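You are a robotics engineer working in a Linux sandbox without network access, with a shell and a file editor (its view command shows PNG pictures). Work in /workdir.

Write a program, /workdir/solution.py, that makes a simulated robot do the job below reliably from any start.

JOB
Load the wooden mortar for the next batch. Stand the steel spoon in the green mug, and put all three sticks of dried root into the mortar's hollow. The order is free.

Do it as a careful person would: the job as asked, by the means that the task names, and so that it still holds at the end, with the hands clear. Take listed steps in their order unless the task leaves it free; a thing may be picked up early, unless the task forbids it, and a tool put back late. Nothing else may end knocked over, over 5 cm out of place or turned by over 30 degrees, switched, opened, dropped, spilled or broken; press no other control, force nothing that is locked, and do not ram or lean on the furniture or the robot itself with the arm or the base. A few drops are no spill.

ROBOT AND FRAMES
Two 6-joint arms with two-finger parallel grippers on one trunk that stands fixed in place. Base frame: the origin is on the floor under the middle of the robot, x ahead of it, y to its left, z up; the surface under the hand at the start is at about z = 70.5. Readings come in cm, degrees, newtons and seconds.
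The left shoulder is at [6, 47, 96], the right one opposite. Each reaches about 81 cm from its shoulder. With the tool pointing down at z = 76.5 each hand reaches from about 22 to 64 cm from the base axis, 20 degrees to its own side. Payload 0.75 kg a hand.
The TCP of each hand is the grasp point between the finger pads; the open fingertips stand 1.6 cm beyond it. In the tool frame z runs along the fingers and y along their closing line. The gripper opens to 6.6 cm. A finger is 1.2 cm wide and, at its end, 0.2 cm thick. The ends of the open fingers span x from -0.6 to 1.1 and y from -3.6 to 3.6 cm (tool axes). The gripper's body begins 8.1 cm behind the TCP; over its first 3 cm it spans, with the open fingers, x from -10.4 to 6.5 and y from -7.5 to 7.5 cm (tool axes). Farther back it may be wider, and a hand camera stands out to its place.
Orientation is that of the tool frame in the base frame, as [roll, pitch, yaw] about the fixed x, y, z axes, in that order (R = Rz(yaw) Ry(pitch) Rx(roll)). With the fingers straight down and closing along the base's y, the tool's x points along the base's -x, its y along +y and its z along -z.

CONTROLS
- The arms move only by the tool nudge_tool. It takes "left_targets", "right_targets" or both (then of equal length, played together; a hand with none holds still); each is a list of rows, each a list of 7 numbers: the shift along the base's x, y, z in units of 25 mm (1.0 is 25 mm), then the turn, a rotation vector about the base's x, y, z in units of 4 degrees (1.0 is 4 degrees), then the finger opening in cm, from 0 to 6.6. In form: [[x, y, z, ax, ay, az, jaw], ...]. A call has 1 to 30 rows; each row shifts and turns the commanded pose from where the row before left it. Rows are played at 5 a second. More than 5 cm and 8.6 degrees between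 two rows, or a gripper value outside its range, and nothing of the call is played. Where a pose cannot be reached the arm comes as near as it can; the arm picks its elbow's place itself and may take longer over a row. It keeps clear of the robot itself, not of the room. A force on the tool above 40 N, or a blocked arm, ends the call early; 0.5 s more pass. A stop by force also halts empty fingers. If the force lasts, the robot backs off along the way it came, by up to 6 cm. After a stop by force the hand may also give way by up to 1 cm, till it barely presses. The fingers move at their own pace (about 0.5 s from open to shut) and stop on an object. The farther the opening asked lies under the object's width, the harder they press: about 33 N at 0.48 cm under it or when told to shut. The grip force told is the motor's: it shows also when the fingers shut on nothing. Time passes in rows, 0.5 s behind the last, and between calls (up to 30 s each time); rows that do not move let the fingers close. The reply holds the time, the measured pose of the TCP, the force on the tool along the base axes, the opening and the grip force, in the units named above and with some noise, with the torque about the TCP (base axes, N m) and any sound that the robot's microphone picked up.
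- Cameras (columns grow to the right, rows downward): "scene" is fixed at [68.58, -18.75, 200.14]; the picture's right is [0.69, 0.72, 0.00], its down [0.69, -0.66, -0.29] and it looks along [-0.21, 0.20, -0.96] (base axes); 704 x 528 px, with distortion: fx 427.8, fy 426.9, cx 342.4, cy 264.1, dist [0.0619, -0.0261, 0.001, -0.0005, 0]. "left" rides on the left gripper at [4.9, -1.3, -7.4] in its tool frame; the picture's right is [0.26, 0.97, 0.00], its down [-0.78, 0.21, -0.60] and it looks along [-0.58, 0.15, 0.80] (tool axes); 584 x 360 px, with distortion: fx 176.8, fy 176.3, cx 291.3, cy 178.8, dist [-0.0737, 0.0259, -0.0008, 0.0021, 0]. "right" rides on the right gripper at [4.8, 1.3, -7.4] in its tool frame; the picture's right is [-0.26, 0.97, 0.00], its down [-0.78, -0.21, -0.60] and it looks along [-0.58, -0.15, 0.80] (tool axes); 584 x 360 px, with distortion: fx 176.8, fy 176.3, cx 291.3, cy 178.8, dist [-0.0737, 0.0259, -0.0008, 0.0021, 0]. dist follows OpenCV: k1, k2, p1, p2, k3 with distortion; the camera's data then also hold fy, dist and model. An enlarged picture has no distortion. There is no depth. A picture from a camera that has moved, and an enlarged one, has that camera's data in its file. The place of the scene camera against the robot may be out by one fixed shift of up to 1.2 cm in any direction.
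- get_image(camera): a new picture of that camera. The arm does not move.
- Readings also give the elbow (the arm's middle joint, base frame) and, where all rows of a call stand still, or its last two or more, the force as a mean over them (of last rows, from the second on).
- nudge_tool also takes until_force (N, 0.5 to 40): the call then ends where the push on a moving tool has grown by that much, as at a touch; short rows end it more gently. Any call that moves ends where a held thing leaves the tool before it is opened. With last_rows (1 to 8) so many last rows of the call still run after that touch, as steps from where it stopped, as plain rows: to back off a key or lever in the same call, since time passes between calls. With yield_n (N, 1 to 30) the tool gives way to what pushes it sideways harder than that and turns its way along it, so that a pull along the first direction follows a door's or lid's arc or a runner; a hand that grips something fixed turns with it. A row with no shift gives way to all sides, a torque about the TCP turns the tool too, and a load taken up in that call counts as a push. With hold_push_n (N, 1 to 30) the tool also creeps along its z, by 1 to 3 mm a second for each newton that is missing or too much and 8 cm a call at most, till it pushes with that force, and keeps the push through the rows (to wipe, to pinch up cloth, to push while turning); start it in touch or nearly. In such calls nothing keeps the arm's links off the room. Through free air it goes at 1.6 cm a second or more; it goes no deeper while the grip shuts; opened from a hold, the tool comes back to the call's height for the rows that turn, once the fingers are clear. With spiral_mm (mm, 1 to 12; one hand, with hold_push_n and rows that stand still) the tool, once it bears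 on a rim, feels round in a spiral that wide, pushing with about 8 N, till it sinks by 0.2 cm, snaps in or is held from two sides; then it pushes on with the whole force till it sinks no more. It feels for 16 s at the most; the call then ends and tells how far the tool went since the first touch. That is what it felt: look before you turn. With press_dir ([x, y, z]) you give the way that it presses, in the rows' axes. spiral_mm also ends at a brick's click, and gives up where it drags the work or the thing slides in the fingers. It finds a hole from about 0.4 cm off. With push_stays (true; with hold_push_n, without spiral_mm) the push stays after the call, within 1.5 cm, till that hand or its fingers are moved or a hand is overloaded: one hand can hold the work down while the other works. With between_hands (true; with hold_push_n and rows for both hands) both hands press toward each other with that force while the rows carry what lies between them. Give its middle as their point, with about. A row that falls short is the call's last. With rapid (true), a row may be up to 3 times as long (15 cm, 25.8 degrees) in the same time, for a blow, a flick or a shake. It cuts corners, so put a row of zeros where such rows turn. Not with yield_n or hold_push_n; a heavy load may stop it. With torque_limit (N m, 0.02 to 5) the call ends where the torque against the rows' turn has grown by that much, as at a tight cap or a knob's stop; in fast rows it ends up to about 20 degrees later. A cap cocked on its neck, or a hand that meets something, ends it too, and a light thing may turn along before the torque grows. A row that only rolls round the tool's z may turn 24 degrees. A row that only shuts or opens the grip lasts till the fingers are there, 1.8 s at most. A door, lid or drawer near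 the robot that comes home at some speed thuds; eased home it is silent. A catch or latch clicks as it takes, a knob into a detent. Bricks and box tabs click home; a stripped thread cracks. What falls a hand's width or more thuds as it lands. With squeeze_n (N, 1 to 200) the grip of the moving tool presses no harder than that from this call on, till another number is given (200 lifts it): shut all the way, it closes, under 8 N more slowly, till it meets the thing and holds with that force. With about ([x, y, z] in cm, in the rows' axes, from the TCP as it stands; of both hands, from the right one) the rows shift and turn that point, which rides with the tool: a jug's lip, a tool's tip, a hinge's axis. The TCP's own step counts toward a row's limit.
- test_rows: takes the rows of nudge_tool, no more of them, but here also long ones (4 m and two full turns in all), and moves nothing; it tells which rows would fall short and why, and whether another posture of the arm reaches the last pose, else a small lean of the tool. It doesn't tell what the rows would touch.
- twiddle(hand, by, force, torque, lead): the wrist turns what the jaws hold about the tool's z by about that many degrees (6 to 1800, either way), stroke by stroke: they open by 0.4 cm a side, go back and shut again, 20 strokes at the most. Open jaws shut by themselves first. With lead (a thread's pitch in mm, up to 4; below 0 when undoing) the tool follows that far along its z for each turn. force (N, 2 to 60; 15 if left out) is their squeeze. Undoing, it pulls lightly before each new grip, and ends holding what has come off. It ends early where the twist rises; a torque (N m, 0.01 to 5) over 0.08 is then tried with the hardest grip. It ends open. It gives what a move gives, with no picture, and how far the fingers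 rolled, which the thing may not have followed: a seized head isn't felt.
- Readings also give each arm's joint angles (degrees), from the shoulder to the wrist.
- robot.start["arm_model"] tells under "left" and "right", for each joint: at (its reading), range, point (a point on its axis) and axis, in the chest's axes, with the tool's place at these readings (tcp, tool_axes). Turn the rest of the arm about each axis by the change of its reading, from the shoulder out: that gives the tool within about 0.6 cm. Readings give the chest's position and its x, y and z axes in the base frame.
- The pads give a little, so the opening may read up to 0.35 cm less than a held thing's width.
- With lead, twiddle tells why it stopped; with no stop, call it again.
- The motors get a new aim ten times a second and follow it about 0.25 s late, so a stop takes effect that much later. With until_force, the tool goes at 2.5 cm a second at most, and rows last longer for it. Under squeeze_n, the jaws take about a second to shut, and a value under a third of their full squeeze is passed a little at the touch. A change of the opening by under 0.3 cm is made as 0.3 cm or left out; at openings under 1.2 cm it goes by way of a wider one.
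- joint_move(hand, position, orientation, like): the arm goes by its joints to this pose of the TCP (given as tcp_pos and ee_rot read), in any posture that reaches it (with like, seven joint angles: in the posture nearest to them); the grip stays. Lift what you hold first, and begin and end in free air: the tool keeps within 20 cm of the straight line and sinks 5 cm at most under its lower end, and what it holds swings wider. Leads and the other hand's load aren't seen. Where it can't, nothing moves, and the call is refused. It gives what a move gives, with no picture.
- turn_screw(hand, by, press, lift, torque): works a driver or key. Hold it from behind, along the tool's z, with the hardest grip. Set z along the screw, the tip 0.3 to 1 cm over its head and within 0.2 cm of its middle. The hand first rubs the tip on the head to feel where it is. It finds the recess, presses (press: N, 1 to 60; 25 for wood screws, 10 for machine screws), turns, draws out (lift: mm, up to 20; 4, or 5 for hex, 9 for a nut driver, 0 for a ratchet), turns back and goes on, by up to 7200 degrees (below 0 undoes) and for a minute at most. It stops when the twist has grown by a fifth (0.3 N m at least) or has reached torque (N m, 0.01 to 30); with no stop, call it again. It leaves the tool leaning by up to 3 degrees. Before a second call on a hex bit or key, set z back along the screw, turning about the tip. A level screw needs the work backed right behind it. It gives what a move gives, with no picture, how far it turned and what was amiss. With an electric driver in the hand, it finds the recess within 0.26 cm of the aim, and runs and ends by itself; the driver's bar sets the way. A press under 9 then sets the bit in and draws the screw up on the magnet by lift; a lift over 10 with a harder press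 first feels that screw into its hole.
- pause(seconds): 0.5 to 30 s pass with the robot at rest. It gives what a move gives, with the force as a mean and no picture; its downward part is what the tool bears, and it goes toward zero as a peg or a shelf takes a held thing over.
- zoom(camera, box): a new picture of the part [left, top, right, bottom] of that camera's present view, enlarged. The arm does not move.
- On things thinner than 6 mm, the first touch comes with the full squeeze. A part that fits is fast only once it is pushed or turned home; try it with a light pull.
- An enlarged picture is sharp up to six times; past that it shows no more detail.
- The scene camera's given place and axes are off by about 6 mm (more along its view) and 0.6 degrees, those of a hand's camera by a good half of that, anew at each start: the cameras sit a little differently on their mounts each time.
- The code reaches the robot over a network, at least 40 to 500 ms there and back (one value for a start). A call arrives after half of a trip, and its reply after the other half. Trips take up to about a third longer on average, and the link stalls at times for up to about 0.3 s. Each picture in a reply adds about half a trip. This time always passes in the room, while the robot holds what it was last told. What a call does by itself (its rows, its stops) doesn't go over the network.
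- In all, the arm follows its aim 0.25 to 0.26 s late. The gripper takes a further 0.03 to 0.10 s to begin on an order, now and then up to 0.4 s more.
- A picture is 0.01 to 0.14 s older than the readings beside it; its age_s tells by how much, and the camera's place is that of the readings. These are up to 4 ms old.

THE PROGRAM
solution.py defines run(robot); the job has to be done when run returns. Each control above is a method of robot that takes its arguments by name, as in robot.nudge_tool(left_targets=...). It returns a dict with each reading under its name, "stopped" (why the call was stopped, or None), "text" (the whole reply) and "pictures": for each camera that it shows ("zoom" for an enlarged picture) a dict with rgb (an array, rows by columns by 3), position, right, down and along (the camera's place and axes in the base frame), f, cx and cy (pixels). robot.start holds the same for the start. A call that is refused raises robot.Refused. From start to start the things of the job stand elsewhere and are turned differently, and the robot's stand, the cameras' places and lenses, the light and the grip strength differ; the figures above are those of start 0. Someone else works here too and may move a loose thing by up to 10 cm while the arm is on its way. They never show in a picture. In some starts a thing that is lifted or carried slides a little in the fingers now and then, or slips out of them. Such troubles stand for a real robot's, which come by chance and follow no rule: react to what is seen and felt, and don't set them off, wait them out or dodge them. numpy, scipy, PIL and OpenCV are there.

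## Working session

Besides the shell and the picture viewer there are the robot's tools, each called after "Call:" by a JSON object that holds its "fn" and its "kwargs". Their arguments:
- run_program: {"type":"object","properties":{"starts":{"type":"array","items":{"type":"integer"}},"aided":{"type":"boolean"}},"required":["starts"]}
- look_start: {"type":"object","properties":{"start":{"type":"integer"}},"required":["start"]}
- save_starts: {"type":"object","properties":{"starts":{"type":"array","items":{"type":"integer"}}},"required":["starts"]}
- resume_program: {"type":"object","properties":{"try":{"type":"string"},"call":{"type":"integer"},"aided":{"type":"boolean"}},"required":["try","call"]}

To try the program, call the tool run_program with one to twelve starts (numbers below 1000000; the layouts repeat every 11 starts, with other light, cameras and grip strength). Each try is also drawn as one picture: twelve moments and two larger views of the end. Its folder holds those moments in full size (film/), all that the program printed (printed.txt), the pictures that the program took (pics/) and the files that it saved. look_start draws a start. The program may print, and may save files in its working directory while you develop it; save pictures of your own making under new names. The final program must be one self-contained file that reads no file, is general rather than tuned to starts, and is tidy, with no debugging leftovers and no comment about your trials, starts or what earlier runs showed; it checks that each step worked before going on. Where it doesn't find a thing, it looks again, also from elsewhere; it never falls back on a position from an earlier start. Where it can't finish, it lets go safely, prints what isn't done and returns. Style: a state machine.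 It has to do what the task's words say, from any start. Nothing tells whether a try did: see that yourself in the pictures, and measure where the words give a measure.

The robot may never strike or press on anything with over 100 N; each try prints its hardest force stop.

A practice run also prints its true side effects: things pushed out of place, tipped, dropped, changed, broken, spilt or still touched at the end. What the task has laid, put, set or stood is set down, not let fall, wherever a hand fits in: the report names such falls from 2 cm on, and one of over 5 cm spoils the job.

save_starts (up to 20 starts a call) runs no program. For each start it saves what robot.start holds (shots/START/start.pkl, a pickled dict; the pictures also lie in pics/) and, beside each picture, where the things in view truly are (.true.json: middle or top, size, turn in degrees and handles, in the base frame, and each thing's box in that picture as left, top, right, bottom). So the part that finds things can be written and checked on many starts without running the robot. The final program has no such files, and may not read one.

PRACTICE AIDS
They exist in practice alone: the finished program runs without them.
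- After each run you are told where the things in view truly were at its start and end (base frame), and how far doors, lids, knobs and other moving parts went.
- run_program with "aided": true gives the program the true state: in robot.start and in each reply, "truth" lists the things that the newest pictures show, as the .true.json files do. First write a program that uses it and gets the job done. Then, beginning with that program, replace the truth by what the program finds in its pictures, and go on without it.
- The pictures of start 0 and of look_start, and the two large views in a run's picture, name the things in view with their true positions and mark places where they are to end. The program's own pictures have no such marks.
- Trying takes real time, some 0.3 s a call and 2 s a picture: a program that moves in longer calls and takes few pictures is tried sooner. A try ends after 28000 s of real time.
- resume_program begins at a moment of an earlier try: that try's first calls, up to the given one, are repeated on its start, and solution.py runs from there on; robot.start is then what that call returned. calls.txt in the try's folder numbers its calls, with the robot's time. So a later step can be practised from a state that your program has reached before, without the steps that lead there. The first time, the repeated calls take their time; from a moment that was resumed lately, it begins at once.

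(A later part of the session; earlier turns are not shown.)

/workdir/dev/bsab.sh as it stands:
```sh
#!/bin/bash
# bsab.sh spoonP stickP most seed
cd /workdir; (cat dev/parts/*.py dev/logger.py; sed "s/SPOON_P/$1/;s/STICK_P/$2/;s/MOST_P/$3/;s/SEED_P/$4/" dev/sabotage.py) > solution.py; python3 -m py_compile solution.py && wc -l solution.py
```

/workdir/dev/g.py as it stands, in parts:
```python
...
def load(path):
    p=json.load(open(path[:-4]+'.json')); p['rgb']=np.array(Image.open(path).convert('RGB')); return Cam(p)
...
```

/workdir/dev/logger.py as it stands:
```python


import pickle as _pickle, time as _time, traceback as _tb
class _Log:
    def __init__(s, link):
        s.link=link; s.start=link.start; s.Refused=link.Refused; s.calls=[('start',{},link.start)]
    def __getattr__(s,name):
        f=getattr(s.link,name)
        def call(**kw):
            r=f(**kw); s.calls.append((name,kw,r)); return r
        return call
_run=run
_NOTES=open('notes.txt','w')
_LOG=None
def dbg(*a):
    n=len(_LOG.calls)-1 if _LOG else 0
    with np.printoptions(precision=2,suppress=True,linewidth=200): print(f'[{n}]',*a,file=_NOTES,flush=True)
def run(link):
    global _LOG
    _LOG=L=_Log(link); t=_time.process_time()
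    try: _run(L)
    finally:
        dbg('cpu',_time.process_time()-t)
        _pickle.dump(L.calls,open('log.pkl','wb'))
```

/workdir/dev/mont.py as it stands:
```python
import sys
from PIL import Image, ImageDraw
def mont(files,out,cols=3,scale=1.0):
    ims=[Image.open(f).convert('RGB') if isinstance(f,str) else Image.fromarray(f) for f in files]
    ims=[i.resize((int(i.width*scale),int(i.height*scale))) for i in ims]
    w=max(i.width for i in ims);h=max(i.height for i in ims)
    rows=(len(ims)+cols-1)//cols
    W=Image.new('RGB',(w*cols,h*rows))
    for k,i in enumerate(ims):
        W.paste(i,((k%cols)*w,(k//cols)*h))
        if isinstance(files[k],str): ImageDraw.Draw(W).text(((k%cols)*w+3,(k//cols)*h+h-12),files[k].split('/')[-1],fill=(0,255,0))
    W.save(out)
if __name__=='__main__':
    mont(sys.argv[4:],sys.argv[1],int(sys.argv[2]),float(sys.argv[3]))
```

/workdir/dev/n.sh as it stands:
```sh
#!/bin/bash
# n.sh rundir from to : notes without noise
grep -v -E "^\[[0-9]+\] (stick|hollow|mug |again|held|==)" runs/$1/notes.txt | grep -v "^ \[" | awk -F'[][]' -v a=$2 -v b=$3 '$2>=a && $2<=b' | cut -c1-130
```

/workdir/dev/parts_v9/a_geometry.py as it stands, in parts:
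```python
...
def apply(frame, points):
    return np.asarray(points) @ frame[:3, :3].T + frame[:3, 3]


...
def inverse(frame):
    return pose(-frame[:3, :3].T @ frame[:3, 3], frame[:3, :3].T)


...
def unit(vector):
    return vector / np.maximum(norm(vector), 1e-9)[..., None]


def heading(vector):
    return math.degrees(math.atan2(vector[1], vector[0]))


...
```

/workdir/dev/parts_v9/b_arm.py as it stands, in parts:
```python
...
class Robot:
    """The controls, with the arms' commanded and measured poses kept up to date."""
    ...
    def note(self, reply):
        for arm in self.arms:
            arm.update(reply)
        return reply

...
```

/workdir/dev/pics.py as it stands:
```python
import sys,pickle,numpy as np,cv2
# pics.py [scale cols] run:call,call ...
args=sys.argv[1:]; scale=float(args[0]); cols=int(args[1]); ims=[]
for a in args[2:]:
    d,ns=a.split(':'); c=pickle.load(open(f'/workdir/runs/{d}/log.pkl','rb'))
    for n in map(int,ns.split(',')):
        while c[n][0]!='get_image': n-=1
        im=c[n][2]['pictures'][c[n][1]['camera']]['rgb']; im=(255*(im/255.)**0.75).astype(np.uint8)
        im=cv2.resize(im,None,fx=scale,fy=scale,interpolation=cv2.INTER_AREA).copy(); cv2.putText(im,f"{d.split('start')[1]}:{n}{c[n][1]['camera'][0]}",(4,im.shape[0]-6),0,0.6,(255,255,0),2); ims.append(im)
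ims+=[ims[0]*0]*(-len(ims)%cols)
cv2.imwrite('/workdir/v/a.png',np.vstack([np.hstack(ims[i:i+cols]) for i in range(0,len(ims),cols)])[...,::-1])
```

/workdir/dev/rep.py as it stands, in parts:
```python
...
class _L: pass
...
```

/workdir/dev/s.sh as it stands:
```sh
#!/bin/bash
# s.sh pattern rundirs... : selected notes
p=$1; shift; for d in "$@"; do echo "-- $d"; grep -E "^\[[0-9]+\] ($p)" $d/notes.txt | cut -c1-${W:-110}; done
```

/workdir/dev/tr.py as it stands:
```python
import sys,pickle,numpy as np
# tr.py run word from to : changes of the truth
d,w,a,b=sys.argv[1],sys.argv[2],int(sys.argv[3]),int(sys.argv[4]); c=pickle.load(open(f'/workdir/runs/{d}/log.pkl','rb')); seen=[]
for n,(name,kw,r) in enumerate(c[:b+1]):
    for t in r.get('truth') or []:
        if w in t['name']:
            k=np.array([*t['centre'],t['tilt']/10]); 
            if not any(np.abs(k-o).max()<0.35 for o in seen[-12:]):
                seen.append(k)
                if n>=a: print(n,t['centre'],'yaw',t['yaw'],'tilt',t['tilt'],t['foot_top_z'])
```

```bash
cd /workdir; python3 dev/pics.py 0.7 3 013_start59:50,53,68 013_start60:59,61,105 013_start63:57,59,94; dev/n.sh 013_start60 89 119 | cut -c1-120
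```

```text
[89] leaning [0.21 0.22 0.12 0.22]
[89] spoon 83.0 [0.4  0.39 0.35 0.28]
[89] spoon 70.5 [0.53 0.43 0.52 0.49]
[89] plan spoon [ 57.76 -50.06  71.49] right False 2.6896066451052096 [ 0.56  0.   -0.83]
[90] travel left [-0.21  0.14  0.03] [ 0.16  0.28 -0.38] 6.61
[90] viewpoint 1.3812850852413796 [ 60.24 -45.13  82.12] [ 0.  0. -1.]
[91] travel right [0.81 0.09 0.36] [-0.31 -3.9  -0.86] 6.58
[92] seen [-0.03  0.24  0.  ] [-0.39 -0.77 -2.12]
[93] travel right [-0.24 -0.11 -0.3 ] [-1.65 -1.28  1.69] 6.58
[94] seen [ 0.13 -0.27 -0.02] [-0.29  1.54 -0.63]
[95] straight right [0.17 0.17 0.01] [0.16 0.12 0.29] F [6.2 1.2 4. ] 3.57
[96] straight right [-0.32 -0.05 -0.87] [0.27 0.9  0.27] F [-22.9  -4.   16. ] 3.48
[97] width 0.7 [-2.7 -0.5  8.5] [-0.24 -0.07 -0.33]
[98] straight right [ 0.31 -0.06  1.03] [-0.26 -1.05  0.14] F [ 20.1   2.4 -10.6] 0.7
[98] goal 0.0032992895036528355 [ 44.68 -50.71  82.39] [-0.57  0.21 -0.8 ]
[98] viewpoint 1.1838509117839617 [ 42.11 -59.18  86.62] [-0.21  0.15 -0.97]
[99] travel right [-0.38 -0.17 -0.93] [ 1.15  2.1  -1.92] 0.14
[100] site moved [ 0.1  -0.04  0.  ]
[100] goal 0.0032983040786901834 [ 44.79 -50.75  82.39] [-0.57  0.21 -0.8 ]
[101] travel right [-0.05  0.15  0.01] [-0.41  1.15 -0.81] 0.14
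[102] straight right [-0.06  0.03 -0.07] [-0.05 -0.08 -0.27] F [ 5.2 -1.1  6. ] 0.14
[103] straight right [ 0.15 -0.06  0.03] [ 0.04 -0.08 -0.03] F [0.6 0.4 3.7] 0.14
[104] straight right [ 0.   -0.04 -0.06] [ 0.1  -0.09  0.15] F [-4.9  0.7  5.8] 0.14
[105] rim 0.0 [ 0. -0. -0.]
[105] TROUBLE the mug is not around the spoon
[107] straight right [-0.2  -0.03  0.5 ] [ 0.1  -0.52 -0.14] F [-1.8  0.7 -8.9] 0.14
[107] goal 0.0032983040786901834 [ 44.79 -50.75  82.39] [-0.57  0.21 -0.8 ]
[107] viewpoint 1.4830503993764688 [ 47.18 -59.8   86.46] [-0.26  0.02 -0.97]
[108] travel right [ 0.33  0.09 -0.29] [0.01 0.51 0.65] 0.14
[109] site moved [-0.03 -0.08  0.  ]
[109] goal 0.0031341940330735616 [ 44.75 -50.83  82.39] [-0.57  0.21 -0.8 ]
[110] travel right [-0.25  0.01 -0.1 ] [-0.17  0.32 -0.71] 0.14
[111] straight right [ 0.05  0.   -0.06] [ 0.12 -0.1   0.1 ] F [ 4.9 -1.7  4.8] 0.14
[112] straight right [-0.16  0.04 -1.22] [0.16 0.61 0.1 ] F [ 7.7 -1.5 20.2] 0.17
[112] TROUBLE something is in the way of the right hand
[114] straight right [0.06 0.03 1.57] [-0.15 -1.2  -0.  ] F [-2.5  0.4 -8.5] 0.14
[114] goal 0.0031341940330735616 [ 44.75 -50.83  82.39] [-0.57  0.21 -0.8 ]
[114] viewpoint 1.6108991319244044 [ 35.22 -51.17  89.16] [ 0.02  0.26 -0.97]
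[115] travel right [ 0.08 -0.14 -0.91] [-1.79 -2.13  0.39] 0.14
[116] TROUBLE the mug is no longer where it was
[118] straight right [-0.11  0.04  0.04] [ 0.23  0.43 -0.02] F [ -1.   -0.2 -11.2] 0.14
[119] TROUBLE stopped in row 23 (right hand): the held thing left the tool; the commanded pose is now the measured one
```

View /workdir/v/a.png

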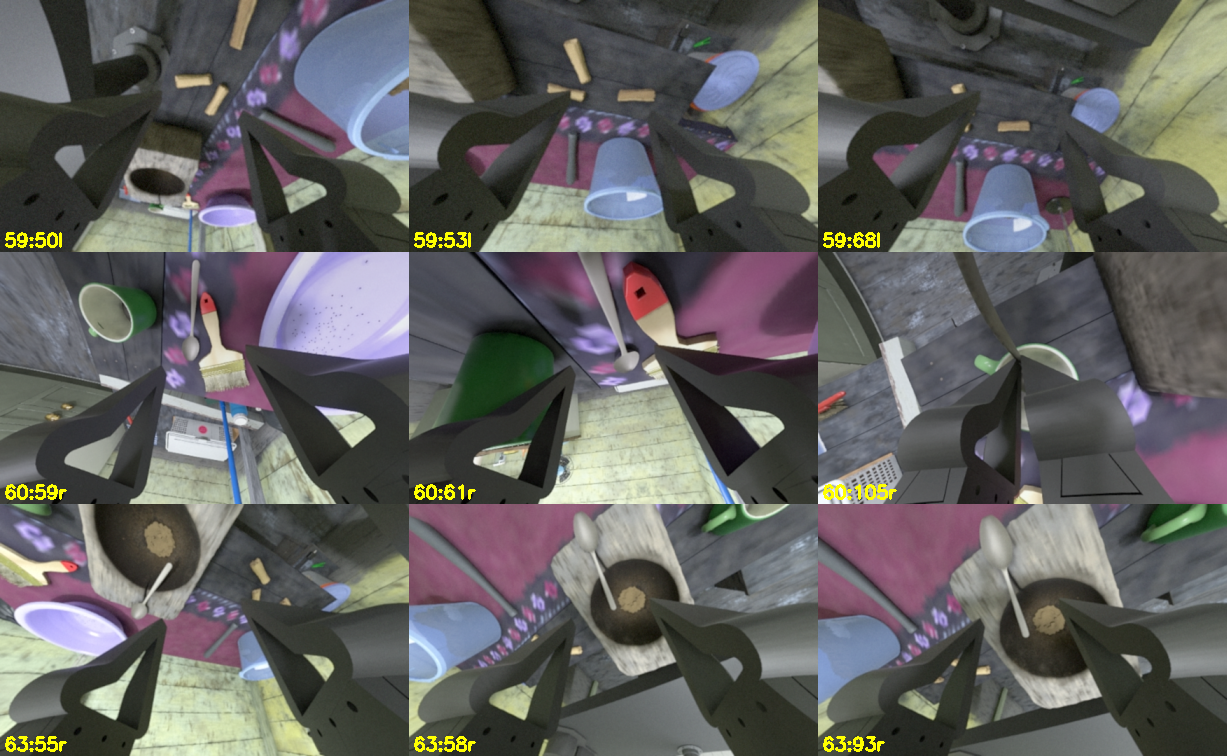

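```bash
cd /workdir; python3 - <<'E'
exec(open('/workdir/dev/rep.py').read())
C=pickle.load(open('/workdir/runs/013_start60/log.pkl','rb')); l=_L(); l.start=C[0][2]; R=Robot(l)
for n in list(range(28,33))+list(range(96,117)):
    r=C[n][2]
    if 'left_tcp_pos' not in r: continue
    R.note(r); a=R.right; T={t['name']:t for t in r.get('truth') or []}; s=T.get('steel spoon'); m=T.get('mug')
    if s:
        ax=unit(np.array(s['handles'][0])-s['centre'])@a.reading[:3,:3]
        print(n,a.reading[:3,3].round(1),'w',a.width,'spoon',s['centre'],'inhand',apply(inverse(a.reading),s['centre']).round(1),'axis',ax,round(heading(ax[[0,2]])),'mug',m and (m['centre'],m['tilt']))
print(s)
E
```

```text
28 [ 47.2 -13.3  84.5] w 3.6 spoon [49.8, -13.6, 83.8] inhand [ 2.1 -0.1  1.8] axis [-0.91  0.   -0.42] -155 mug ([44.9, -51.3, 75.2], 0)
29 [ 47.2 -13.3  84.5] w 0.14 spoon [49.7, -13.2, 84.6] inhand [ 2.2 -0.5  1. ] axis [-0.95  0.16 -0.29] -163 mug ([44.9, -51.3, 75.2], 0)
30 [ 47.1 -13.4  87.6] w 0.14 spoon [49.6, -13.3, 87.7] inhand [ 2.2 -0.5  1. ] axis [-0.95  0.16 -0.27] -164 mug ([44.9, -51.3, 75.2], 0)
31 [ 55.6 -48.6  87. ] w 0.14 spoon [55.9, -50.8, 86.7] inhand [ 2.  -0.5  0.8] axis [-0.96  0.15 -0.24] -166 mug ([44.9, -51.3, 75.2], 0)
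96 [ 57.8 -48.1  72.9] w 3.48 spoon [57.9, -49.6, 71.4] inhand [-0.4 -0.   2.1] axis [ 0.84 -0.03 -0.54] -33 mug ([44.9, -51.3, 75.2], 0)
97 [ 57.7 -48.1  72.4] w 0.7 spoon [58.1, -49.6, 71.4] inhand [-0.8  0.2  1.6] axis [ 0.84  0.01 -0.54] -33 mug ([44.9, -51.3, 75.2], 0)
98 [ 57.4 -48.   75.3] w 0.7 spoon [57.7, -49.5, 74.3] inhand [-0.7  0.2  1.7] axis [ 0.84  0.05 -0.54] -33 mug ([44.9, -51.3, 75.2], 0)
99 [ 42.8 -58.9  87.6] w 0.14 spoon [42.1, -59.0, 85.2] inhand [ 0.  -0.5  2.5] axis [ 0.59  0.17 -0.79] -53 mug ([44.9, -51.3, 75.2], 0)
101 [ 45.1 -50.8  93.4] w 0.14 spoon [43.6, -50.7, 91.4] inhand [ 0.1 -0.5  2.4] axis [ 0.52  0.22 -0.83] -58 mug ([44.9, -51.3, 75.2], 0)
102 [ 45.1 -50.6  88.5] w 0.14 spoon [43.6, -50.5, 86.6] inhand [ 0.1 -0.5  2.4] axis [ 0.53  0.18 -0.83] -57 mug ([44.2, -51.4, 75.4], 8)
103 [ 44.9 -50.5  84.4] w 0.14 spoon [43.7, -50.6, 82.5] inhand [-0.1 -0.6  2.2] axis [ 0.72  0.19 -0.67] -43 mug ([44.9, -51.3, 75.2], 0)
104 [ 45.1 -50.6  82.5] w 0.14 spoon [43.9, -50.6, 80.6] inhand [-0.2 -0.5  2.1] axis [ 0.75  0.18 -0.64] -41 mug ([44.9, -51.3, 75.2], 0)
106 [ 45.1 -50.6  82.4] w 0.14 spoon [43.9, -50.6, 80.5] inhand [-0.2 -0.6  2.2] axis [ 0.74  0.18 -0.65] -41 mug ([44.9, -51.3, 75.2], 0)
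107 [ 45.2 -50.6  92.5] w 0.14 spoon [44.0, -50.5, 90.6] inhand [-0.2 -0.5  2.2] axis [ 0.63  0.18 -0.75] -50 mug ([44.9, -51.3, 75.2], 0)
108 [ 47.1 -59.8  86.8] w 0.14 spoon [46.6, -60.1, 84.5] inhand [-0.1 -0.4  2.3] axis [ 0.56  0.18 -0.81] -56 mug ([44.9, -51.3, 75.2], 0)
110 [ 45.2 -50.7  93.5] w 0.14 spoon [43.8, -50.6, 91.6] inhand [ 0.  -0.5  2.4] axis [ 0.49  0.19 -0.85] -60 mug ([44.9, -51.3, 75.2], 0)
111 [ 45.  -50.7  88.5] w 0.14 spoon [42.9, -50.5, 86.8] inhand [ 0.7 -0.5  2.5] axis [ 0.12  0.18 -0.98] -83 mug ([42.0, -52.1, 75.3], 33)
112 [ 45.2 -50.7  85.6] w 0.17 spoon [43.1, -50.5, 84.2] inhand [ 0.9 -0.5  2.3] axis [ 0.05  0.19 -0.98] -87 mug ([41.4, -51.5, 75.2], 40)
113 [ 45.2 -50.7  85.5] w 0.14 spoon [43.0, -50.5, 84.2] inhand [ 1.  -0.5  2.2] axis [ 0.02  0.2  -0.98] -89 mug ([41.4, -51.4, 75.2], 40)
114 [ 45.1 -50.7  91.5] w 0.14 spoon [42.9, -50.6, 90.2] inhand [ 1.  -0.5  2.3] axis [ 0.04  0.2  -0.98] -88 mug ([38.1, -49.1, 74.1], 84)
115 [ 35.6 -51.   90.2] w 0.14 spoon [35.0, -49.4, 88.2] inhand [ 0.8 -0.7  2.4] axis [ 0.1   0.15 -0.98] -84 mug ([37.7, -49.4, 73.6], 89)
{'name': 'steel spoon', 'centre': [35.0, -49.4, 88.2], 'size': [18.9, 3.9, 1.8], 'yaw': 128.0, 'tilt': 101, 'foot_top_z': [78.6, 97.9], 'handles': [[35.4, -50.0, 90.8]]}
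```

```bash
cd /workdir; W=120 dev/s.sh "TROUBLE|plan|stick 70" runs/013_start58 | sed -n '1,40p' | cut -c1-100; dev/bsab.sh 0.0 0.02 2 0
```

```text
-- runs/013_start58
[21] stick 70.5 0.8851812481880188 [45.2 40.4] 84.0
[21] stick 70.5 0.8834527730941772 [51.  19.4] 84.0
[21] stick 70.5 0.8290501832962036 [44.4 26.2] 108.0
[21] plan spoon [51.67  5.47 83.94] right False 1.326525744073304 [ 0.56 -0.   -0.83]
[34] TROUBLE dropped on purpose
[57] stick 70.5 0.887851893901825 [45.2 40.4] 84.0
[57] stick 70.5 0.8666617274284363 [51.2 19.4] 88.0
[57] stick 70.5 0.8181889057159424 [44.4 26.2] 108.0
[57] plan stick of root [45.2  40.4  71.65] left False 2.430628757910586 [ 0.24 -0.   -0.97]
[60] stick 70.5 0.9201511144638062 [45.4 40.6] 84.0
[60] stick 70.5 0.46802088618278503 [44.8 27. ] 112.0
[62] stick 70.5 0.9169990420341492 [45.4 40.6] 84.0
[62] stick 70.5 0.4386632740497589 [44.4 28.8] 116.00000000000001
[76] plan stick of root [44.4  26.2  71.65] left False 2.3613727380623697 [-0.41  0.   -0.91]
[79] stick 70.5 0.6332470178604126 [51.2 19.8] 88.0
[79] stick 70.5 0.415284663438797 [44.6 26.2] 108.0
[79] TROUBLE the stick of root is no longer where it was
[105] stick 70.5 0.868898332118988 [51.  19.4] 84.0
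[105] stick 70.5 0.8159318566322327 [44.4 26.2] 108.0
[105] stick 70.5 0.16192284226417542 [47.4 56.8] 76.0
[105] plan stick of root [44.4  26.2  71.65] left False 2.3396509126732417 [-0.41  0.   -0.91]
[108] stick 70.5 0.6395717263221741 [51.2 19.8] 88.0
[108] stick 70.5 0.4130399823188782 [44.6 26.4] 108.0
[108] TROUBLE the stick of root is no longer where it was
[134] stick 70.5 0.8677746057510376 [51.  19.4] 84.0
[134] stick 70.5 0.8114261627197266 [44.4 26.2] 108.0
[134] stick 70.5 0.16546469926834106 [47.4 57. ] 76.0
[134] plan stick of root [44.4  26.2  71.65] left False 2.341464688179441 [-0.41  0.   -0.91]
[137] stick 70.5 0.5982555150985718 [50.8 20.6] 80.0
[137] stick 70.5 0.38220301270484924 [44.6 26.6] 108.0
[137] TROUBLE the stick of root is no longer where it was
[163] stick 70.5 0.8668970465660095 [51.  19.4] 84.0
[163] stick 70.5 0.8133706450462341 [44.4 26.2] 108.0
[163] stick 70.5 0.17655301094055176 [47.2 57.2] 68.0
[163] plan stick of root [44.4  26.2  71.65] left False 2.3438701479526096 [-0.41  0.   -0.91]
[166] stick 70.5 0.837742269039154 [44.6 26.4] 108.0
[166] stick 70.5 0.7872551083564758 [51.2 19.8] 84.0
[166] stick 70.5 0.018290851265192032 [51.4  8.4] 20.0
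[168] stick 70.5 0.675428569316864 [50.8 20.2] 92.0
1582 solution.py
```

Call:
{"fn": "run_program", "kwargs": {"starts": [65,66,67,68,69,70,71,72,73,74], "aided": true}}

```text
start 65: the program ran to its end; ended at 661 s after 310 calls; force stops 1, the hardest at 40 N; side effects: root was dropped, not set down; stick of dried root was let fall 7 cm into its place; picture: runs/014_start65/film.png
truly, at the start (base frame, cm): steel spoon middle [44.2, -14.2, 83.8], turned -88.0 degrees; mug middle [34.3, -44.0, 75.2], turned -65.0 degrees; phone stand middle [88.2, 56.9, 89.5], turned -143.0 degrees; stick of dried root middle [30.0, 23.2, 71.6], turned 63.0 degrees; wooden mortar middle [34.5, -5.1, 76.7], turned -88.0 degrees; stick of dried root middle [44.1, 25.0, 71.7], turned -75.0 degrees; stick of dried root middle [38.6, 33.3, 71.6], turned 1.0 degrees
truly, at the end (base frame, cm): steel spoon middle [34.5, -39.7, 80.6], turned -62.0 degrees; mug middle [34.2, -43.6, 75.2], turned -68.0 degrees; phone stand middle [88.2, 56.9, 89.5], turned -143.0 degrees; stick of dried root middle [30.3, 1.4, 80.9], turned 137.0 degrees; wooden mortar middle [34.5, -5.1, 76.7], turned -88.0 degrees; stick of dried root middle [33.7, -6.3, 76.9], turned -33.0 degrees; stick of dried root middle [35.2, -4.2, 76.0], turned -32.0 degrees; blue pail middle [63.3, 45.3, 80.4], turned -90.0 degrees
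truly, parts that move: bristles of the flat brush turns from -45 (shut) to 45 (open) degrees: 1.3 at the start, 1.3 to 1.3 on the way, 1.3 at the end; upper pole of the phone stand slides from 0 (shut) to 200 (open) mm: -0 at the start, -0 to -0 on the way, -0 at the end; tilting head of the phone stand turns from -40 (shut) to 60 (open) degrees: 0 at the start, 0 to 0 on the way, 0 at the end
inspect: the spoon is not seen where it was put
inspect: stopped in row 3 (left hand): the force on the tool passed its limit at 40 N (the readings are from after the stop); the commanded pose is now the measured one
carry: dropped on purpose
carry: dropped on purpose
approach: the spoon is no longer where it was
approach: the spoon is no longer where it was
Not done: the spoon does not stand in the mug

start 66: the program ran to its end; ended at 371 s after 216 calls; force stops 0; side effects: root was dropped, not set down; stick of dried root was let fall 12 cm into its place; picture: runs/014_start66/film.png
truly, at the start (base frame, cm): steel spoon middle [42.7, -24.2, 83.8], turned -102.0 degrees; mug middle [40.3, -49.7, 75.2], turned -86.0 degrees; phone stand middle [77.0, 61.4, 89.5], turned 22.0 degrees; stick of dried root middle [28.7, 18.5, 71.6], turned -77.0 degrees; wooden mortar middle [35.5, -13.0, 76.7], turned -102.0 degrees; stick of dried root middle [42.1, 19.0, 71.7], turned -90.0 degrees; stick of dried root middle [38.3, 44.4, 71.6], turned -150.0 degrees
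truly, at the end (base frame, cm): steel spoon middle [41.6, -45.6, 78.8], turned -112.0 degrees; mug middle [40.3, -49.7, 75.2], turned -86.0 degrees; phone stand middle [77.0, 61.4, 89.5], turned 22.0 degrees; stick of dried root middle [33.2, -14.9, 77.0], turned 116.0 degrees; wooden mortar middle [35.5, -13.0, 76.7], turned -102.0 degrees; stick of dried root middle [38.8, -13.5, 76.6], turned -78.0 degrees; stick of dried root middle [34.5, -11.4, 76.3], turned -65.0 degrees; blue pail middle [63.3, 40.3, 80.4], turned -90.0 degrees; white dosing cup middle [68.2, 36.4, 74.1], turned -90.0 degrees
truly, parts that move: bristles of the flat brush turns from -45 (shut) to 45 (open) degrees: 1.3 at the start, 1.3 to 1.3 on the way, 1.3 at the end; right leg of the small tripod turns from 0 (shut) to 40 (open) degrees: -0 at the start, -0 to -0 on the way, -0 at the end; left leg of the small tripod turns from 0 (shut) to 40 (open) degrees: 0 at the start, 0 to 0 on the way, 0 at the end
carry: dropped on purpose
carry: dropped on purpose
Done.

start 67: the program ran to its end; ended at 483 s after 232 calls; force stops 0; side effects: none; picture: runs/014_start67/film.png
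truly, at the start (base frame, cm): steel spoon middle [43.3, -22.1, 83.8], turned -133.0 degrees; mug middle [38.7, -42.7, 75.2], turned -103.0 degrees; phone stand middle [83.9, 78.5, 89.5], turned -5.0 degrees; stick of dried root middle [37.6, 25.9, 71.6], turned 129.0 degrees; wooden mortar middle [42.9, -8.7, 76.7], turned -133.0 degrees; stick of dried root middle [47.3, 28.2, 71.7], turned 61.0 degrees; stick of dried root middle [39.3, 36.9, 71.6], turned -179.0 degrees
truly, at the end (base frame, cm): steel spoon middle [38.5, -38.3, 78.8], turned -65.0 degrees; mug middle [38.7, -42.7, 75.2], turned -103.0 degrees; phone stand middle [83.9, 78.5, 89.5], turned -5.0 degrees; stick of dried root middle [41.4, -6.6, 76.8], turned -133.0 degrees; wooden mortar middle [42.9, -8.7, 76.7], turned -133.0 degrees; stick of dried root middle [44.9, -10.6, 76.7], turned -129.0 degrees; stick of dried root middle [43.0, -9.0, 75.9], turned -131.0 degrees; blue pail middle [68.3, 45.3, 80.4], turned -90.0 degrees; white dosing cup middle [73.2, 41.4, 74.1], turned -90.0 degrees
truly, parts that move: bristles of the flat brush turns from -45 (shut) to 45 (open) degrees: 1.3 at the start, 1.3 to 1.3 on the way, 1.3 at the end
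grasp: stopped in row 4 (left hand): the held thing left the tool; the commanded pose is now the measured one
lower: dropped on purpose
lower: dropped on purpose
Done.

start 68: the program ran to its end; ended at 204 s after 124 calls; force stops 0; side effects: none; picture: runs/014_start68/film.png
truly, at the start (base frame, cm): steel spoon middle [33.5, -1.2, 83.8], turned 179.0 degrees; mug middle [41.6, -32.3, 75.2], turned 52.0 degrees; phone stand middle [78.2, 72.7, 89.5], turned -19.0 degrees; stick of dried root middle [32.5, 36.8, 71.6], turned 175.0 degrees; wooden mortar middle [43.1, 8.1, 76.7], turned 179.0 degrees; stick of dried root middle [35.8, 25.3, 71.7], turned -168.0 degrees; stick of dried root middle [44.0, 47.2, 71.6], turned 86.0 degrees
truly, at the end (base frame, cm): steel spoon middle [39.8, -31.1, 78.7], turned -73.0 degrees; mug middle [41.6, -32.3, 75.2], turned 52.0 degrees; phone stand middle [78.2, 72.7, 89.5], turned -19.0 degrees; stick of dried root middle [43.3, 9.3, 76.4], turned 153.0 degrees; wooden mortar middle [43.1, 8.1, 76.7], turned 179.0 degrees; stick of dried root middle [41.3, 4.3, 77.7], turned 156.0 degrees; stick of dried root middle [42.0, 6.7, 76.1], turned -32.0 degrees; blue pail middle [63.3, 45.3, 80.4], turned -90.0 degrees; white dosing cup middle [68.2, 41.4, 74.1], turned -90.0 degrees
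truly, parts that move: bristles of the flat brush turns from -45 (shut) to 45 (open) degrees: 1.3 at the start, 1.3 to 1.3 on the way, 1.3 at the end
Done.

start 69: the program ran to its end; ended at 377 s after 177 calls; force stops 0; side effects: root was dropped, not set down; stick of dried root was let fall 9 cm into its place; picture: runs/014_start69/film.png
truly, at the start (base frame, cm): steel spoon middle [51.1, 5.6, 83.8], turned 16.0 degrees; mug middle [41.3, -31.9, 75.2], turned -87.0 degrees; phone stand middle [94.8, 66.8, 89.5], turned 39.0 degrees; stick of dried root middle [44.1, 26.3, 71.6], turned -70.0 degrees; wooden mortar middle [44.4, -6.0, 76.7], turned 16.0 degrees; stick of dried root middle [50.8, 19.5, 71.7], turned 85.0 degrees; stick of dried root middle [44.7, 40.5, 71.6], turned -96.0 degrees
truly, at the end (base frame, cm): steel spoon middle [43.1, -28.2, 78.8], turned -129.0 degrees; mug middle [41.3, -31.9, 75.2], turned -86.0 degrees; phone stand middle [94.8, 66.8, 89.5], turned 39.0 degrees; stick of dried root middle [47.1, -4.2, 77.0], turned -48.0 degrees; wooden mortar middle [44.4, -6.0, 76.7], turned 16.0 degrees; stick of dried root middle [41.3, -6.3, 77.0], turned 125.0 degrees; stick of dried root middle [44.3, -5.3, 76.1], turned 138.0 degrees; blue pail middle [73.3, 40.3, 80.4], turned -90.0 degrees
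truly, parts that move: bristles of the flat brush turns from -45 (shut) to 45 (open) degrees: 1.3 at the start, 1.3 to 1.3 on the way, 1.3 at the end
lower: dropped on purpose
carry: dropped on purpose
Done.

start 70: the program ran to its end; ended at 294 s after 156 calls; force stops 0; side effects: none; picture: runs/014_start70/film.png
truly, at the start (base frame, cm): steel spoon middle [51.3, -16.4, 83.8], turned -80.0 degrees; mug middle [46.6, -43.5, 75.2], turned 62.0 degrees; phone stand middle [81.0, 73.0, 89.5], turned -10.0 degrees; stick of dried root middle [38.8, 26.5, 71.6], turned 29.0 degrees; wooden mortar middle [40.4, -8.6, 76.7], turned -80.0 degrees; stick of dried root middle [47.0, 24.0, 71.7], turned -90.0 degrees; stick of dried root middle [43.3, 42.1, 71.6], turned 104.0 degrees
truly, at the end (base frame, cm): steel spoon middle [46.1, -42.4, 78.8], turned -92.0 degrees; mug middle [46.6, -43.5, 75.2], turned 62.0 degrees; phone stand middle [81.0, 73.0, 89.5], turned -10.0 degrees; stick of dried root middle [40.4, -8.4, 76.2], turned -61.0 degrees; wooden mortar middle [40.4, -8.6, 76.7], turned -80.0 degrees; stick of dried root middle [42.8, -6.6, 76.3], turned -62.0 degrees; stick of dried root middle [37.6, -8.7, 76.9], turned 118.0 degrees; blue pail middle [68.3, 45.3, 80.4], turned -90.0 degrees; white dosing cup middle [73.2, 41.4, 74.1], turned -90.0 degrees
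truly, parts that move: bristles of the flat brush turns from -45 (shut) to 45 (open) degrees: 1.3 at the start, 1.3 to 1.3 on the way, 1.3 at the end
carry: dropped on purpose
Done.

start 71: the program ran to its end; ended at 457 s after 239 calls; force stops 0; side effects: none; picture: runs/014_start71/film.png
truly, at the start (base frame, cm): steel spoon middle [49.8, -13.6, 83.8], turned -8.0 degrees; mug middle [44.9, -51.3, 75.2], turned -141.0 degrees; phone stand middle [83.3, 66.4, 89.5], turned -21.0 degrees; stick of dried root middle [39.1, 14.6, 71.6], turned -53.0 degrees; wooden mortar middle [39.0, -21.4, 76.7], turned -9.0 degrees; stick of dried root middle [50.3, 14.1, 71.7], turned 89.0 degrees; stick of dried root middle [46.5, 27.3, 71.6], turned 70.0 degrees
truly, at the end (base frame, cm): steel spoon middle [48.4, -48.6, 78.8], turned -141.0 degrees; mug middle [44.9, -51.3, 75.2], turned -141.0 degrees; phone stand middle [83.3, 66.4, 89.5], turned -21.0 degrees; stick of dried root middle [38.7, -21.2, 76.2], turned 39.0 degrees; wooden mortar middle [39.0, -21.4, 76.7], turned -9.0 degrees; stick of dried root middle [40.2, -23.2, 77.0], turned 41.0 degrees; stick of dried root middle [36.1, -19.2, 77.0], turned 50.0 degrees; blue pail middle [68.3, 35.3, 80.4], turned -90.0 degrees; white dosing cup middle [73.2, 31.4, 74.1], turned -90.0 degrees
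truly, parts that move: bristles of the flat brush turns from -45 (shut) to 45 (open) degrees: 1.3 at the start, 1.3 to 1.3 on the way, 1.3 at the end
lower: dropped on purpose
carry: dropped on purpose
Done.

start 72: the program ran to its end; ended at 458 s after 212 calls; force stops 0; side effects: root was dropped, not set down; stick of dried root was let fall 12 cm into its place; picture: runs/014_start72/film.png
truly, at the start (base frame, cm): steel spoon middle [53.7, -18.8, 83.8], turned -85.0 degrees; mug middle [45.0, -37.6, 75.2], turned 7.0 degrees; phone stand middle [95.2, 63.9, 89.5], turned 139.0 degrees; stick of dried root middle [36.6, 14.0, 71.6], turned -10.0 degrees; wooden mortar middle [43.6, -10.1, 76.7], turned -85.0 degrees; stick of dried root middle [47.1, 14.0, 71.7], turned -90.0 degrees; stick of dried root middle [35.7, 33.7, 71.6], turned 78.0 degrees; blue pail middle [68.3, 35.3, 80.4], turned -90.0 degrees
truly, at the end (base frame, cm): steel spoon middle [43.1, -35.1, 78.8], turned -81.0 degrees; mug middle [45.0, -37.6, 75.2], turned 7.0 degrees; phone stand middle [95.2, 63.9, 89.5], turned 139.0 degrees; stick of dried root middle [46.2, -12.1, 77.0], turned 48.0 degrees; wooden mortar middle [43.6, -10.1, 76.7], turned -85.0 degrees; stick of dried root middle [42.8, -7.7, 78.4], turned -54.0 degrees; stick of dried root middle [40.4, -10.7, 77.2], turned -137.0 degrees; blue pail middle [68.3, 35.3, 80.4], turned -90.0 degrees; white dosing cup middle [73.2, 31.4, 74.1], turned -90.0 degrees
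truly, parts that move: bristles of the flat brush turns from -45 (shut) to 45 (open) degrees: 1.3 at the start, 1.3 to 1.3 on the way, 1.3 at the end
carry: dropped on purpose
carry: dropped on purpose
Done.

start 73: the program ran to its end; ended at 358 s after 195 calls; force stops 0; side effects: root was dropped, not set down; stick of dried root was let fall 13 cm into its place; picture: runs/014_start73/film.png
truly, at the start (base frame, cm): steel spoon middle [38.9, -20.9, 83.8], turned -159.0 degrees; mug middle [46.2, -43.8, 75.2], turned -22.0 degrees; phone stand middle [88.8, 55.1, 89.5], turned -83.0 degrees; stick of dried root middle [35.0, 21.5, 71.6], turned 136.0 degrees; wooden mortar middle [44.5, -8.8, 76.7], turned -159.0 degrees; stick of dried root middle [47.9, 21.4, 71.7], turned 122.0 degrees; stick of dried root middle [40.2, 37.7, 71.6], turned 102.0 degrees
truly, at the end (base frame, cm): steel spoon middle [45.4, -40.5, 78.8], turned -100.0 degrees; mug middle [46.2, -43.8, 75.2], turned -22.0 degrees; phone stand middle [88.8, 55.1, 89.5], turned -83.0 degrees; stick of dried root middle [43.8, -8.2, 77.9], turned -71.0 degrees; wooden mortar middle [44.5, -8.8, 76.7], turned -159.0 degrees; stick of dried root middle [40.8, -10.6, 77.7], turned 104.0 degrees; stick of dried root middle [44.8, -9.4, 76.1], turned 69.0 degrees; blue pail middle [68.3, 40.3, 80.4], turned -90.0 degrees; white dosing cup middle [73.2, 36.4, 74.1], turned -90.0 degrees
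truly, parts that move: bristles of the flat brush turns from -45 (shut) to 45 (open) degrees: 1.3 at the start, 1.3 to 1.3 on the way, 1.3 at the end
carry: dropped on purpose
carry: dropped on purpose
Done.

start 74: the program ran to its end; ended at 245 s after 136 calls; force stops 0; side effects: root was dropped, not set down; root was dropped, not set down; stick of dried root was let fall 7 cm into its place; stick of dried root was let fall 16 cm into its place; picture: runs/014_start74/film.png
truly, at the start (base frame, cm): steel spoon middle [51.1, -3.6, 83.8], turned -5.0 degrees; mug middle [45.0, -38.4, 75.2], turned 84.0 degrees; phone stand middle [81.8, 81.5, 89.5], turned -80.0 degrees; stick of dried root middle [37.1, 19.2, 71.6], turned 69.0 degrees; wooden mortar middle [40.9, -12.1, 76.7], turned -5.0 degrees; stick of dried root middle [46.5, 25.8, 71.7], turned -140.0 degrees; stick of dried root middle [43.0, 40.9, 71.6], turned -105.0 degrees
truly, at the end (base frame, cm): steel spoon middle [46.5, -38.1, 78.8], turned -124.0 degrees; mug middle [45.0, -38.4, 75.2], turned 84.0 degrees; phone stand middle [81.8, 81.5, 89.5], turned -80.0 degrees; stick of dried root middle [36.7, 19.4, 71.6], turned 65.0 degrees; wooden mortar middle [40.9, -12.1, 76.7], turned -5.0 degrees; stick of dried root middle [43.9, 23.3, 71.7], turned 153.0 degrees; stick of dried root middle [39.7, 12.5, 71.5], turned 104.0 degrees; blue pail middle [68.3, 45.3, 80.4], turned -90.0 degrees
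truly, parts that move: bristles of the flat brush turns from -45 (shut) to 45 (open) degrees: 1.3 at the start, 1.3 to 1.3 on the way, 1.3 at the end
carry: dropped on purpose
carry: dropped on purpose
Not done: only 0 of the sticks are in the hollow
```

```bash
cd /workdir; W=100 dev/s.sh "TROUBLE|SAB|plan|stick 70.5 0.[4-9]|==  *search" runs/014_start74; dev/n.sh 014_start65 29 45 | cut -c1-110;  W=100 dev/s.sh "TROUBLE|SAB|plan|leaning" runs/014_start65; python3 dev/pics.py 0.7 3 013_start58:79,108,166 014_start65:32,38,42
```

```text
-- runs/014_start74
[21] stick 70.5 0.884780764579773 [37.4 19. ] 68.0
[21] stick 70.5 0.8842257261276245 [43.2 40.6] 76.0
[21] stick 70.5 0.8531228303909302 [46.6 25.4] 40.0
[21] plan spoon [51.44 -3.85 83.99] right False 0.8347352879718088 [ 0.44 -0.   -0.9 ]
[43] plan stick of root [43.2  40.6  71.65] left True 0.999976203417466 [ 0.  0. -1.]
[46] stick 70.5 0.9118660688400269 [43.6 40.8] 76.0
[48] stick 70.5 0.8943853974342346 [43.6 40.8] 76.0
[53] SABOTAGE left 3.13 [41.85 12.15 89.19]
[54] TROUBLE dropped on purpose
[77] stick 70.5 0.8435418605804443 [46.6 25.4] 40.0
[77] stick 70.5 0.8009470701217651 [36.8 19. ] 64.0
[77] stick 70.5 0.8535012006759644 [40.  12.4] 100.0
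[77] plan stick of root [46.6  25.4  71.65] left True 0.9636356183954402 [ 0.  0. -1.]
[80] stick 70.5 0.8808371424674988 [47.  25.4] 40.0
[82] stick 70.5 0.6156699061393738 [43.8 30.6] 36.0
[82] plan stick of root [43.8  30.6  71.65] left True 0.946622563609228 [ 0.  0. -1.]
[84] stick 70.5 0.8700077533721924 [43.  32.2] 40.0
[84] plan stick of root [43.   32.2  71.65] left True 0.9514705568795685 [ 0.  0. -1.]
[86] stick 70.5 0.8920248746871948 [42.8 32. ] 36.0
[88] stick 70.5 0.8710882663726807 [43.  32.2] 40.0
[92] SABOTAGE left 3.0 [43.28 21.43 80.71]
[93] TROUBLE dropped on purpose
[119] == search
[29] width 0.78 [ 4.9  8.3 11.2] [ 0.11 -0.01 -0.11]
[30] straight right [-0.03 -0.03  1.25] [ 0.6  -0.58 -0.05] F [-1.5 -2.  -9. ] 0.78
[30] goal 0.2974415339951295 [ 34.25 -40.25  82.73] [-0.08  0.82 -0.57]
[30] viewpoint 1.4688512633642163 [ 44.26 -38.45  89.11] [ 0.04 -0.25 -0.97]
[31] travel right [-0.1  -0.1  -1.28] [-1.17  0.    0.2 ] 0.17
[32] site moved [-0.25  0.14  0.  ]
[32] goal 0.29800412582021324 [ 33.99 -40.11  82.73] [-0.08  0.82 -0.57]
[33] travel right [-0.04 -0.16 -0.5 ] [-0.7   1.08 -1.28] 0.17
[34] straight right [ 0.    0.   -0.11] [-0.18  0.13 -0.08] F [ 2.9 -0.1  6.3] 0.17
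[35] straight right [ 0.19 -0.02 -0.01] [ 0.08 -0.09  0.23] F [ 3.5 -2.4  6.6] 0.17
[36] straight right [ 0.11 -0.06  0.05] [-0.03 -0.38 -0.02] F [-11.1   0.    5.2] 0.17
[37] straight right [-0.27 -0.1  -0.5 ] [-0.48  0.46  0.3 ] F [-11.7   3.2  18.8] 0.17
[38] rim 0.865017460983453 [-0.19  0.11  0.3 ]
[40] straight right [ 0.29 -0.13  0.24] [-0.28 -0.08 -0.46] F [ -3.1   2.3 -10.9] 3.17
[41] straight right [-0.07  0.09  0.05] [ 0.07 -0.13  0.03] F [ -1.8   2.2 -10.5] 6.58
[41] viewpoint 0.7350179405062672 [ 34.59 -43.08  94.84] [ 0.  0. -1.]
[42] travel right [-0.04  0.16  0.12] [ 0.29 -0.22  0.63] 6.58
[43] leaning [0.31 0.33 0.33 0.2 ]
[43] TROUBLE the spoon is not seen where it was put
[45] travel right [-0.27 -0.14  0.11] [-0.21  1.17  0.11] 6.58
-- runs/014_start65
[21] leaning [0.15 0.16 0.17 0.17]
[21] plan spoon [ 44.53 -14.16  84.07] right False 0.7841855092672527 [ 0.31 -0.   -0.95]
[43] leaning [0.31 0.33 0.33 0.2 ]
[43] TROUBLE the spoon is not seen where it was put
[66] leaning [0.2  0.18 0.2  0.19]
[81] leaning [0.21 0.15 0.25 0.14]
[81] plan stick of root [39.2  33.4  71.65] left False 1.038643872880987 [ 0.  0. -1.]
[99] TROUBLE stopped in row 3 (left hand): the force on the tool passed its limit at 40 N (the readi
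[125] leaning [0.17 0.22 0.21 0.21]
[140] leaning [0.28 0.26 0.13 0.2 ]
[140] plan stick of root [44.6  25.   71.65] left False 1.1876497536567074 [-0.24  0.   -0.97]
[159] plan stick of root [30.6  23.2  71.65] left False 2.041969674955321 [ 0.24  0.   -0.97]
[167] SABOTAGE left 2.73 [32.14 11.14 88.73]
[168] TROUBLE dropped on purpose
[191] leaning [0.22 0.17 0.16 0.1 ]
[206] leaning [0.2  0.23 0.13 0.13]
[206] plan stick of root [30.2  25.4  71.65] left False 2.068138949937647 [ 0.24  0.   -0.97]
[215] SABOTAGE left 2.98 [30.66 -1.71 90.3 ]
[216] TROUBLE dropped on purpose
[239] leaning [0.21 0.17 0.16 0.13]
[239] plan spoon [23.99 -7.97 83.74] right False 0.8664739896876618 [ 0.44 -0.   -0.9 ]
[242] plan spoon [24.49 -5.4  83.9 ] right False 0.8913490685940557 [ 0.44 -0.   -0.9 ]
[244] TROUBLE the spoon is no longer where it was
[267] leaning [0.2  0.11 0.12 0.2 ]
[267] plan spoon [23.96 -8.02 83.73] right False 0.8670672235691221 [ 0.44 -0.   -0.9 ]
[270] TROUBLE the spoon is no longer where it was
[293] leaning [0.22 0.22 0.23 0.21]
[308] leaning [0.24 0.23 0.13 0.21]
```

View /workdir/v/a.png

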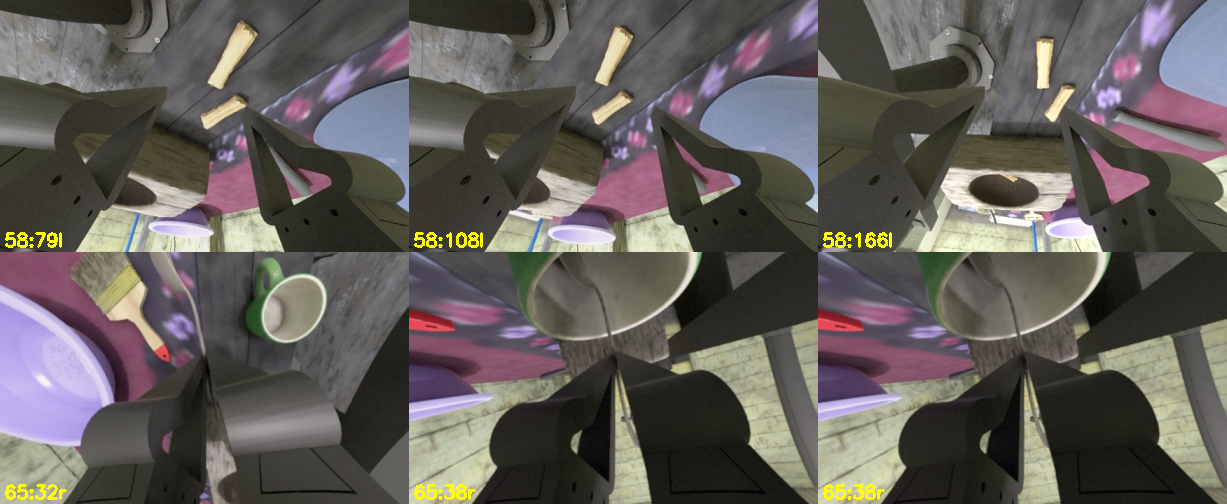

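```bash
cd /workdir; python3 dev/tr.py 014_start65 spoon 29 70; python3 dev/tr.py 014_start65 mug 0 70; dev/n.sh 014_start65 90 101 | cut -c1-120; dev/n.sh 014_start74 93 140 | cut -c1-120; grep -E "hollow|mug " runs/014_start74/notes.txt | tail -5; python3 - <<'E'
import cv2,numpy as np,pickle
a=cv2.imread('/workdir/runs/014_start65/film.png')[600:,:]
C=pickle.load(open('/workdir/runs/014_start65/log.pkl','rb')); b=C[43][2]['pictures']['right']['rgb'][...,::-1]
o=np.zeros((400,a.shape[1]+584-640,3),np.uint8); o[:,:640]=a[:,:640]; o[:360,640:]=b; cv2.imwrite('/workdir/v/a.png',o)
E
```

```text
30 [44.1, -14.2, 86.6] yaw -86.0 tilt 17 [85.1, 88.1]
31 [45.2, -40.7, 88.9] yaw -70.0 tilt 95 [84.0, 93.8]
33 [34.2, -39.3, 91.5] yaw 24.0 tilt 96 [81.9, 101.1]
34 [34.2, -39.5, 91.1] yaw 18.0 tilt 96 [81.5, 100.6]
35 [34.0, -39.3, 86.0] yaw 55.0 tilt 95 [76.4, 95.7]
36 [34.1, -39.8, 82.0] yaw -55.0 tilt 95 [72.3, 91.6]
37 [34.4, -39.7, 80.6] yaw -60.0 tilt 95 [70.9, 90.3]
0 [34.3, -44.0, 75.2] yaw -65.0 tilt 0 [70.5, 80.0]
35 [34.5, -42.6, 76.3] yaw -64.0 tilt 15 [69.9, 82.7]
36 [34.2, -43.6, 75.2] yaw -68.0 tilt 0 [70.5, 80.0]
[90] straight left [-0.    0.04  0.16] [-0.06 -0.34 -0.2 ] F [ 11.6  -4.7 -10.7] 2.92
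[90] goal 0.8831486205531661 [35.09 -3.11 77.07] [ 0. -0. -1.]
[90] viewpoint 3.621211165045983 [31.67 -4.09 90.39] [ 0. -0. -1.]
[91] travel left [-0.42 -0.18  0.76] [-0.6  -0.07 -0.11] 2.85
[92] site moved [-0.17  0.02  0.  ]
[92] goal 0.8679496475294519 [34.92 -3.09 77.07] [ 0. -0. -1.]
[93] travel left [ 0.14 -0.1  -0.13] [-0.08  0.05  0.45] 2.85
[94] straight left [ 0.03  0.04 -0.15] [0.22 0.05 0.21] F [ 1.5 -4.   4.7] 2.85
[95] straight left [ 0.06 -0.2   0.06] [-0.44 -0.31 -0.33] F [-10.8  17.1   6.4] 2.85
[97] straight left [0.1  0.12 0.81] [-0.21 -0.21 -0.03] F [-3.   4.4 -8.7] 4.22
[98] straight left [-0.14  0.31  0.01] [-0.21 -0.19 -0.  ] F [-2.5  3.7 -8.7] 6.6
[98] viewpoint 0.7127961657811108 [36.39 -2.39 85.34] [ 0.  0. -1.]
[99] TROUBLE stopped in row 3 (left hand): the force on the tool passed its limit at 40 N (the readings are from after t
[93] TROUBLE dropped on purpose
[96] straight left [ 0.07 -0.04  0.91] [-0.61 -0.66  0.31] F [ 0.7  0.2 -9.2] 3.21
[97] straight left [-0.18  0.15 -0.02] [-0.06  0.23 -0.11] F [ 1.1  0.6 -9.3] 6.59
[98] travel left [-0.2   0.17 -0.79] [0.4  0.08 0.07] 6.59
[119] leaning [0.54 0.54 0.53 0.49]
[119] laid 0.20394787192344666 (array([ 40.47, -11.64,  79.6 ]), 76.0)
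[134] leaning [0.56 0.5  0.56 0.56]
[134] laid 0.2166714072227478 (array([ 40.9 , -12.03,  78.2 ]), 92.0)
[134] cpu 69.29552079
[77] mug 0.7630677103111537 [ 44.87 -40.34  79.82] 33.946728334886345
[119] hollow 0.835214782012902 [ 41.07 -12.24  82.53]
[119] mug 0.7701730903243345 [ 44.79 -40.33  79.93] 32.68556963769509
[134] hollow 0.7948548865490767 [ 41.1  -12.23  82.47]
[134] mug 0.7792449474992176 [ 44.82 -40.34  79.9 ] 36.459184234006756
```

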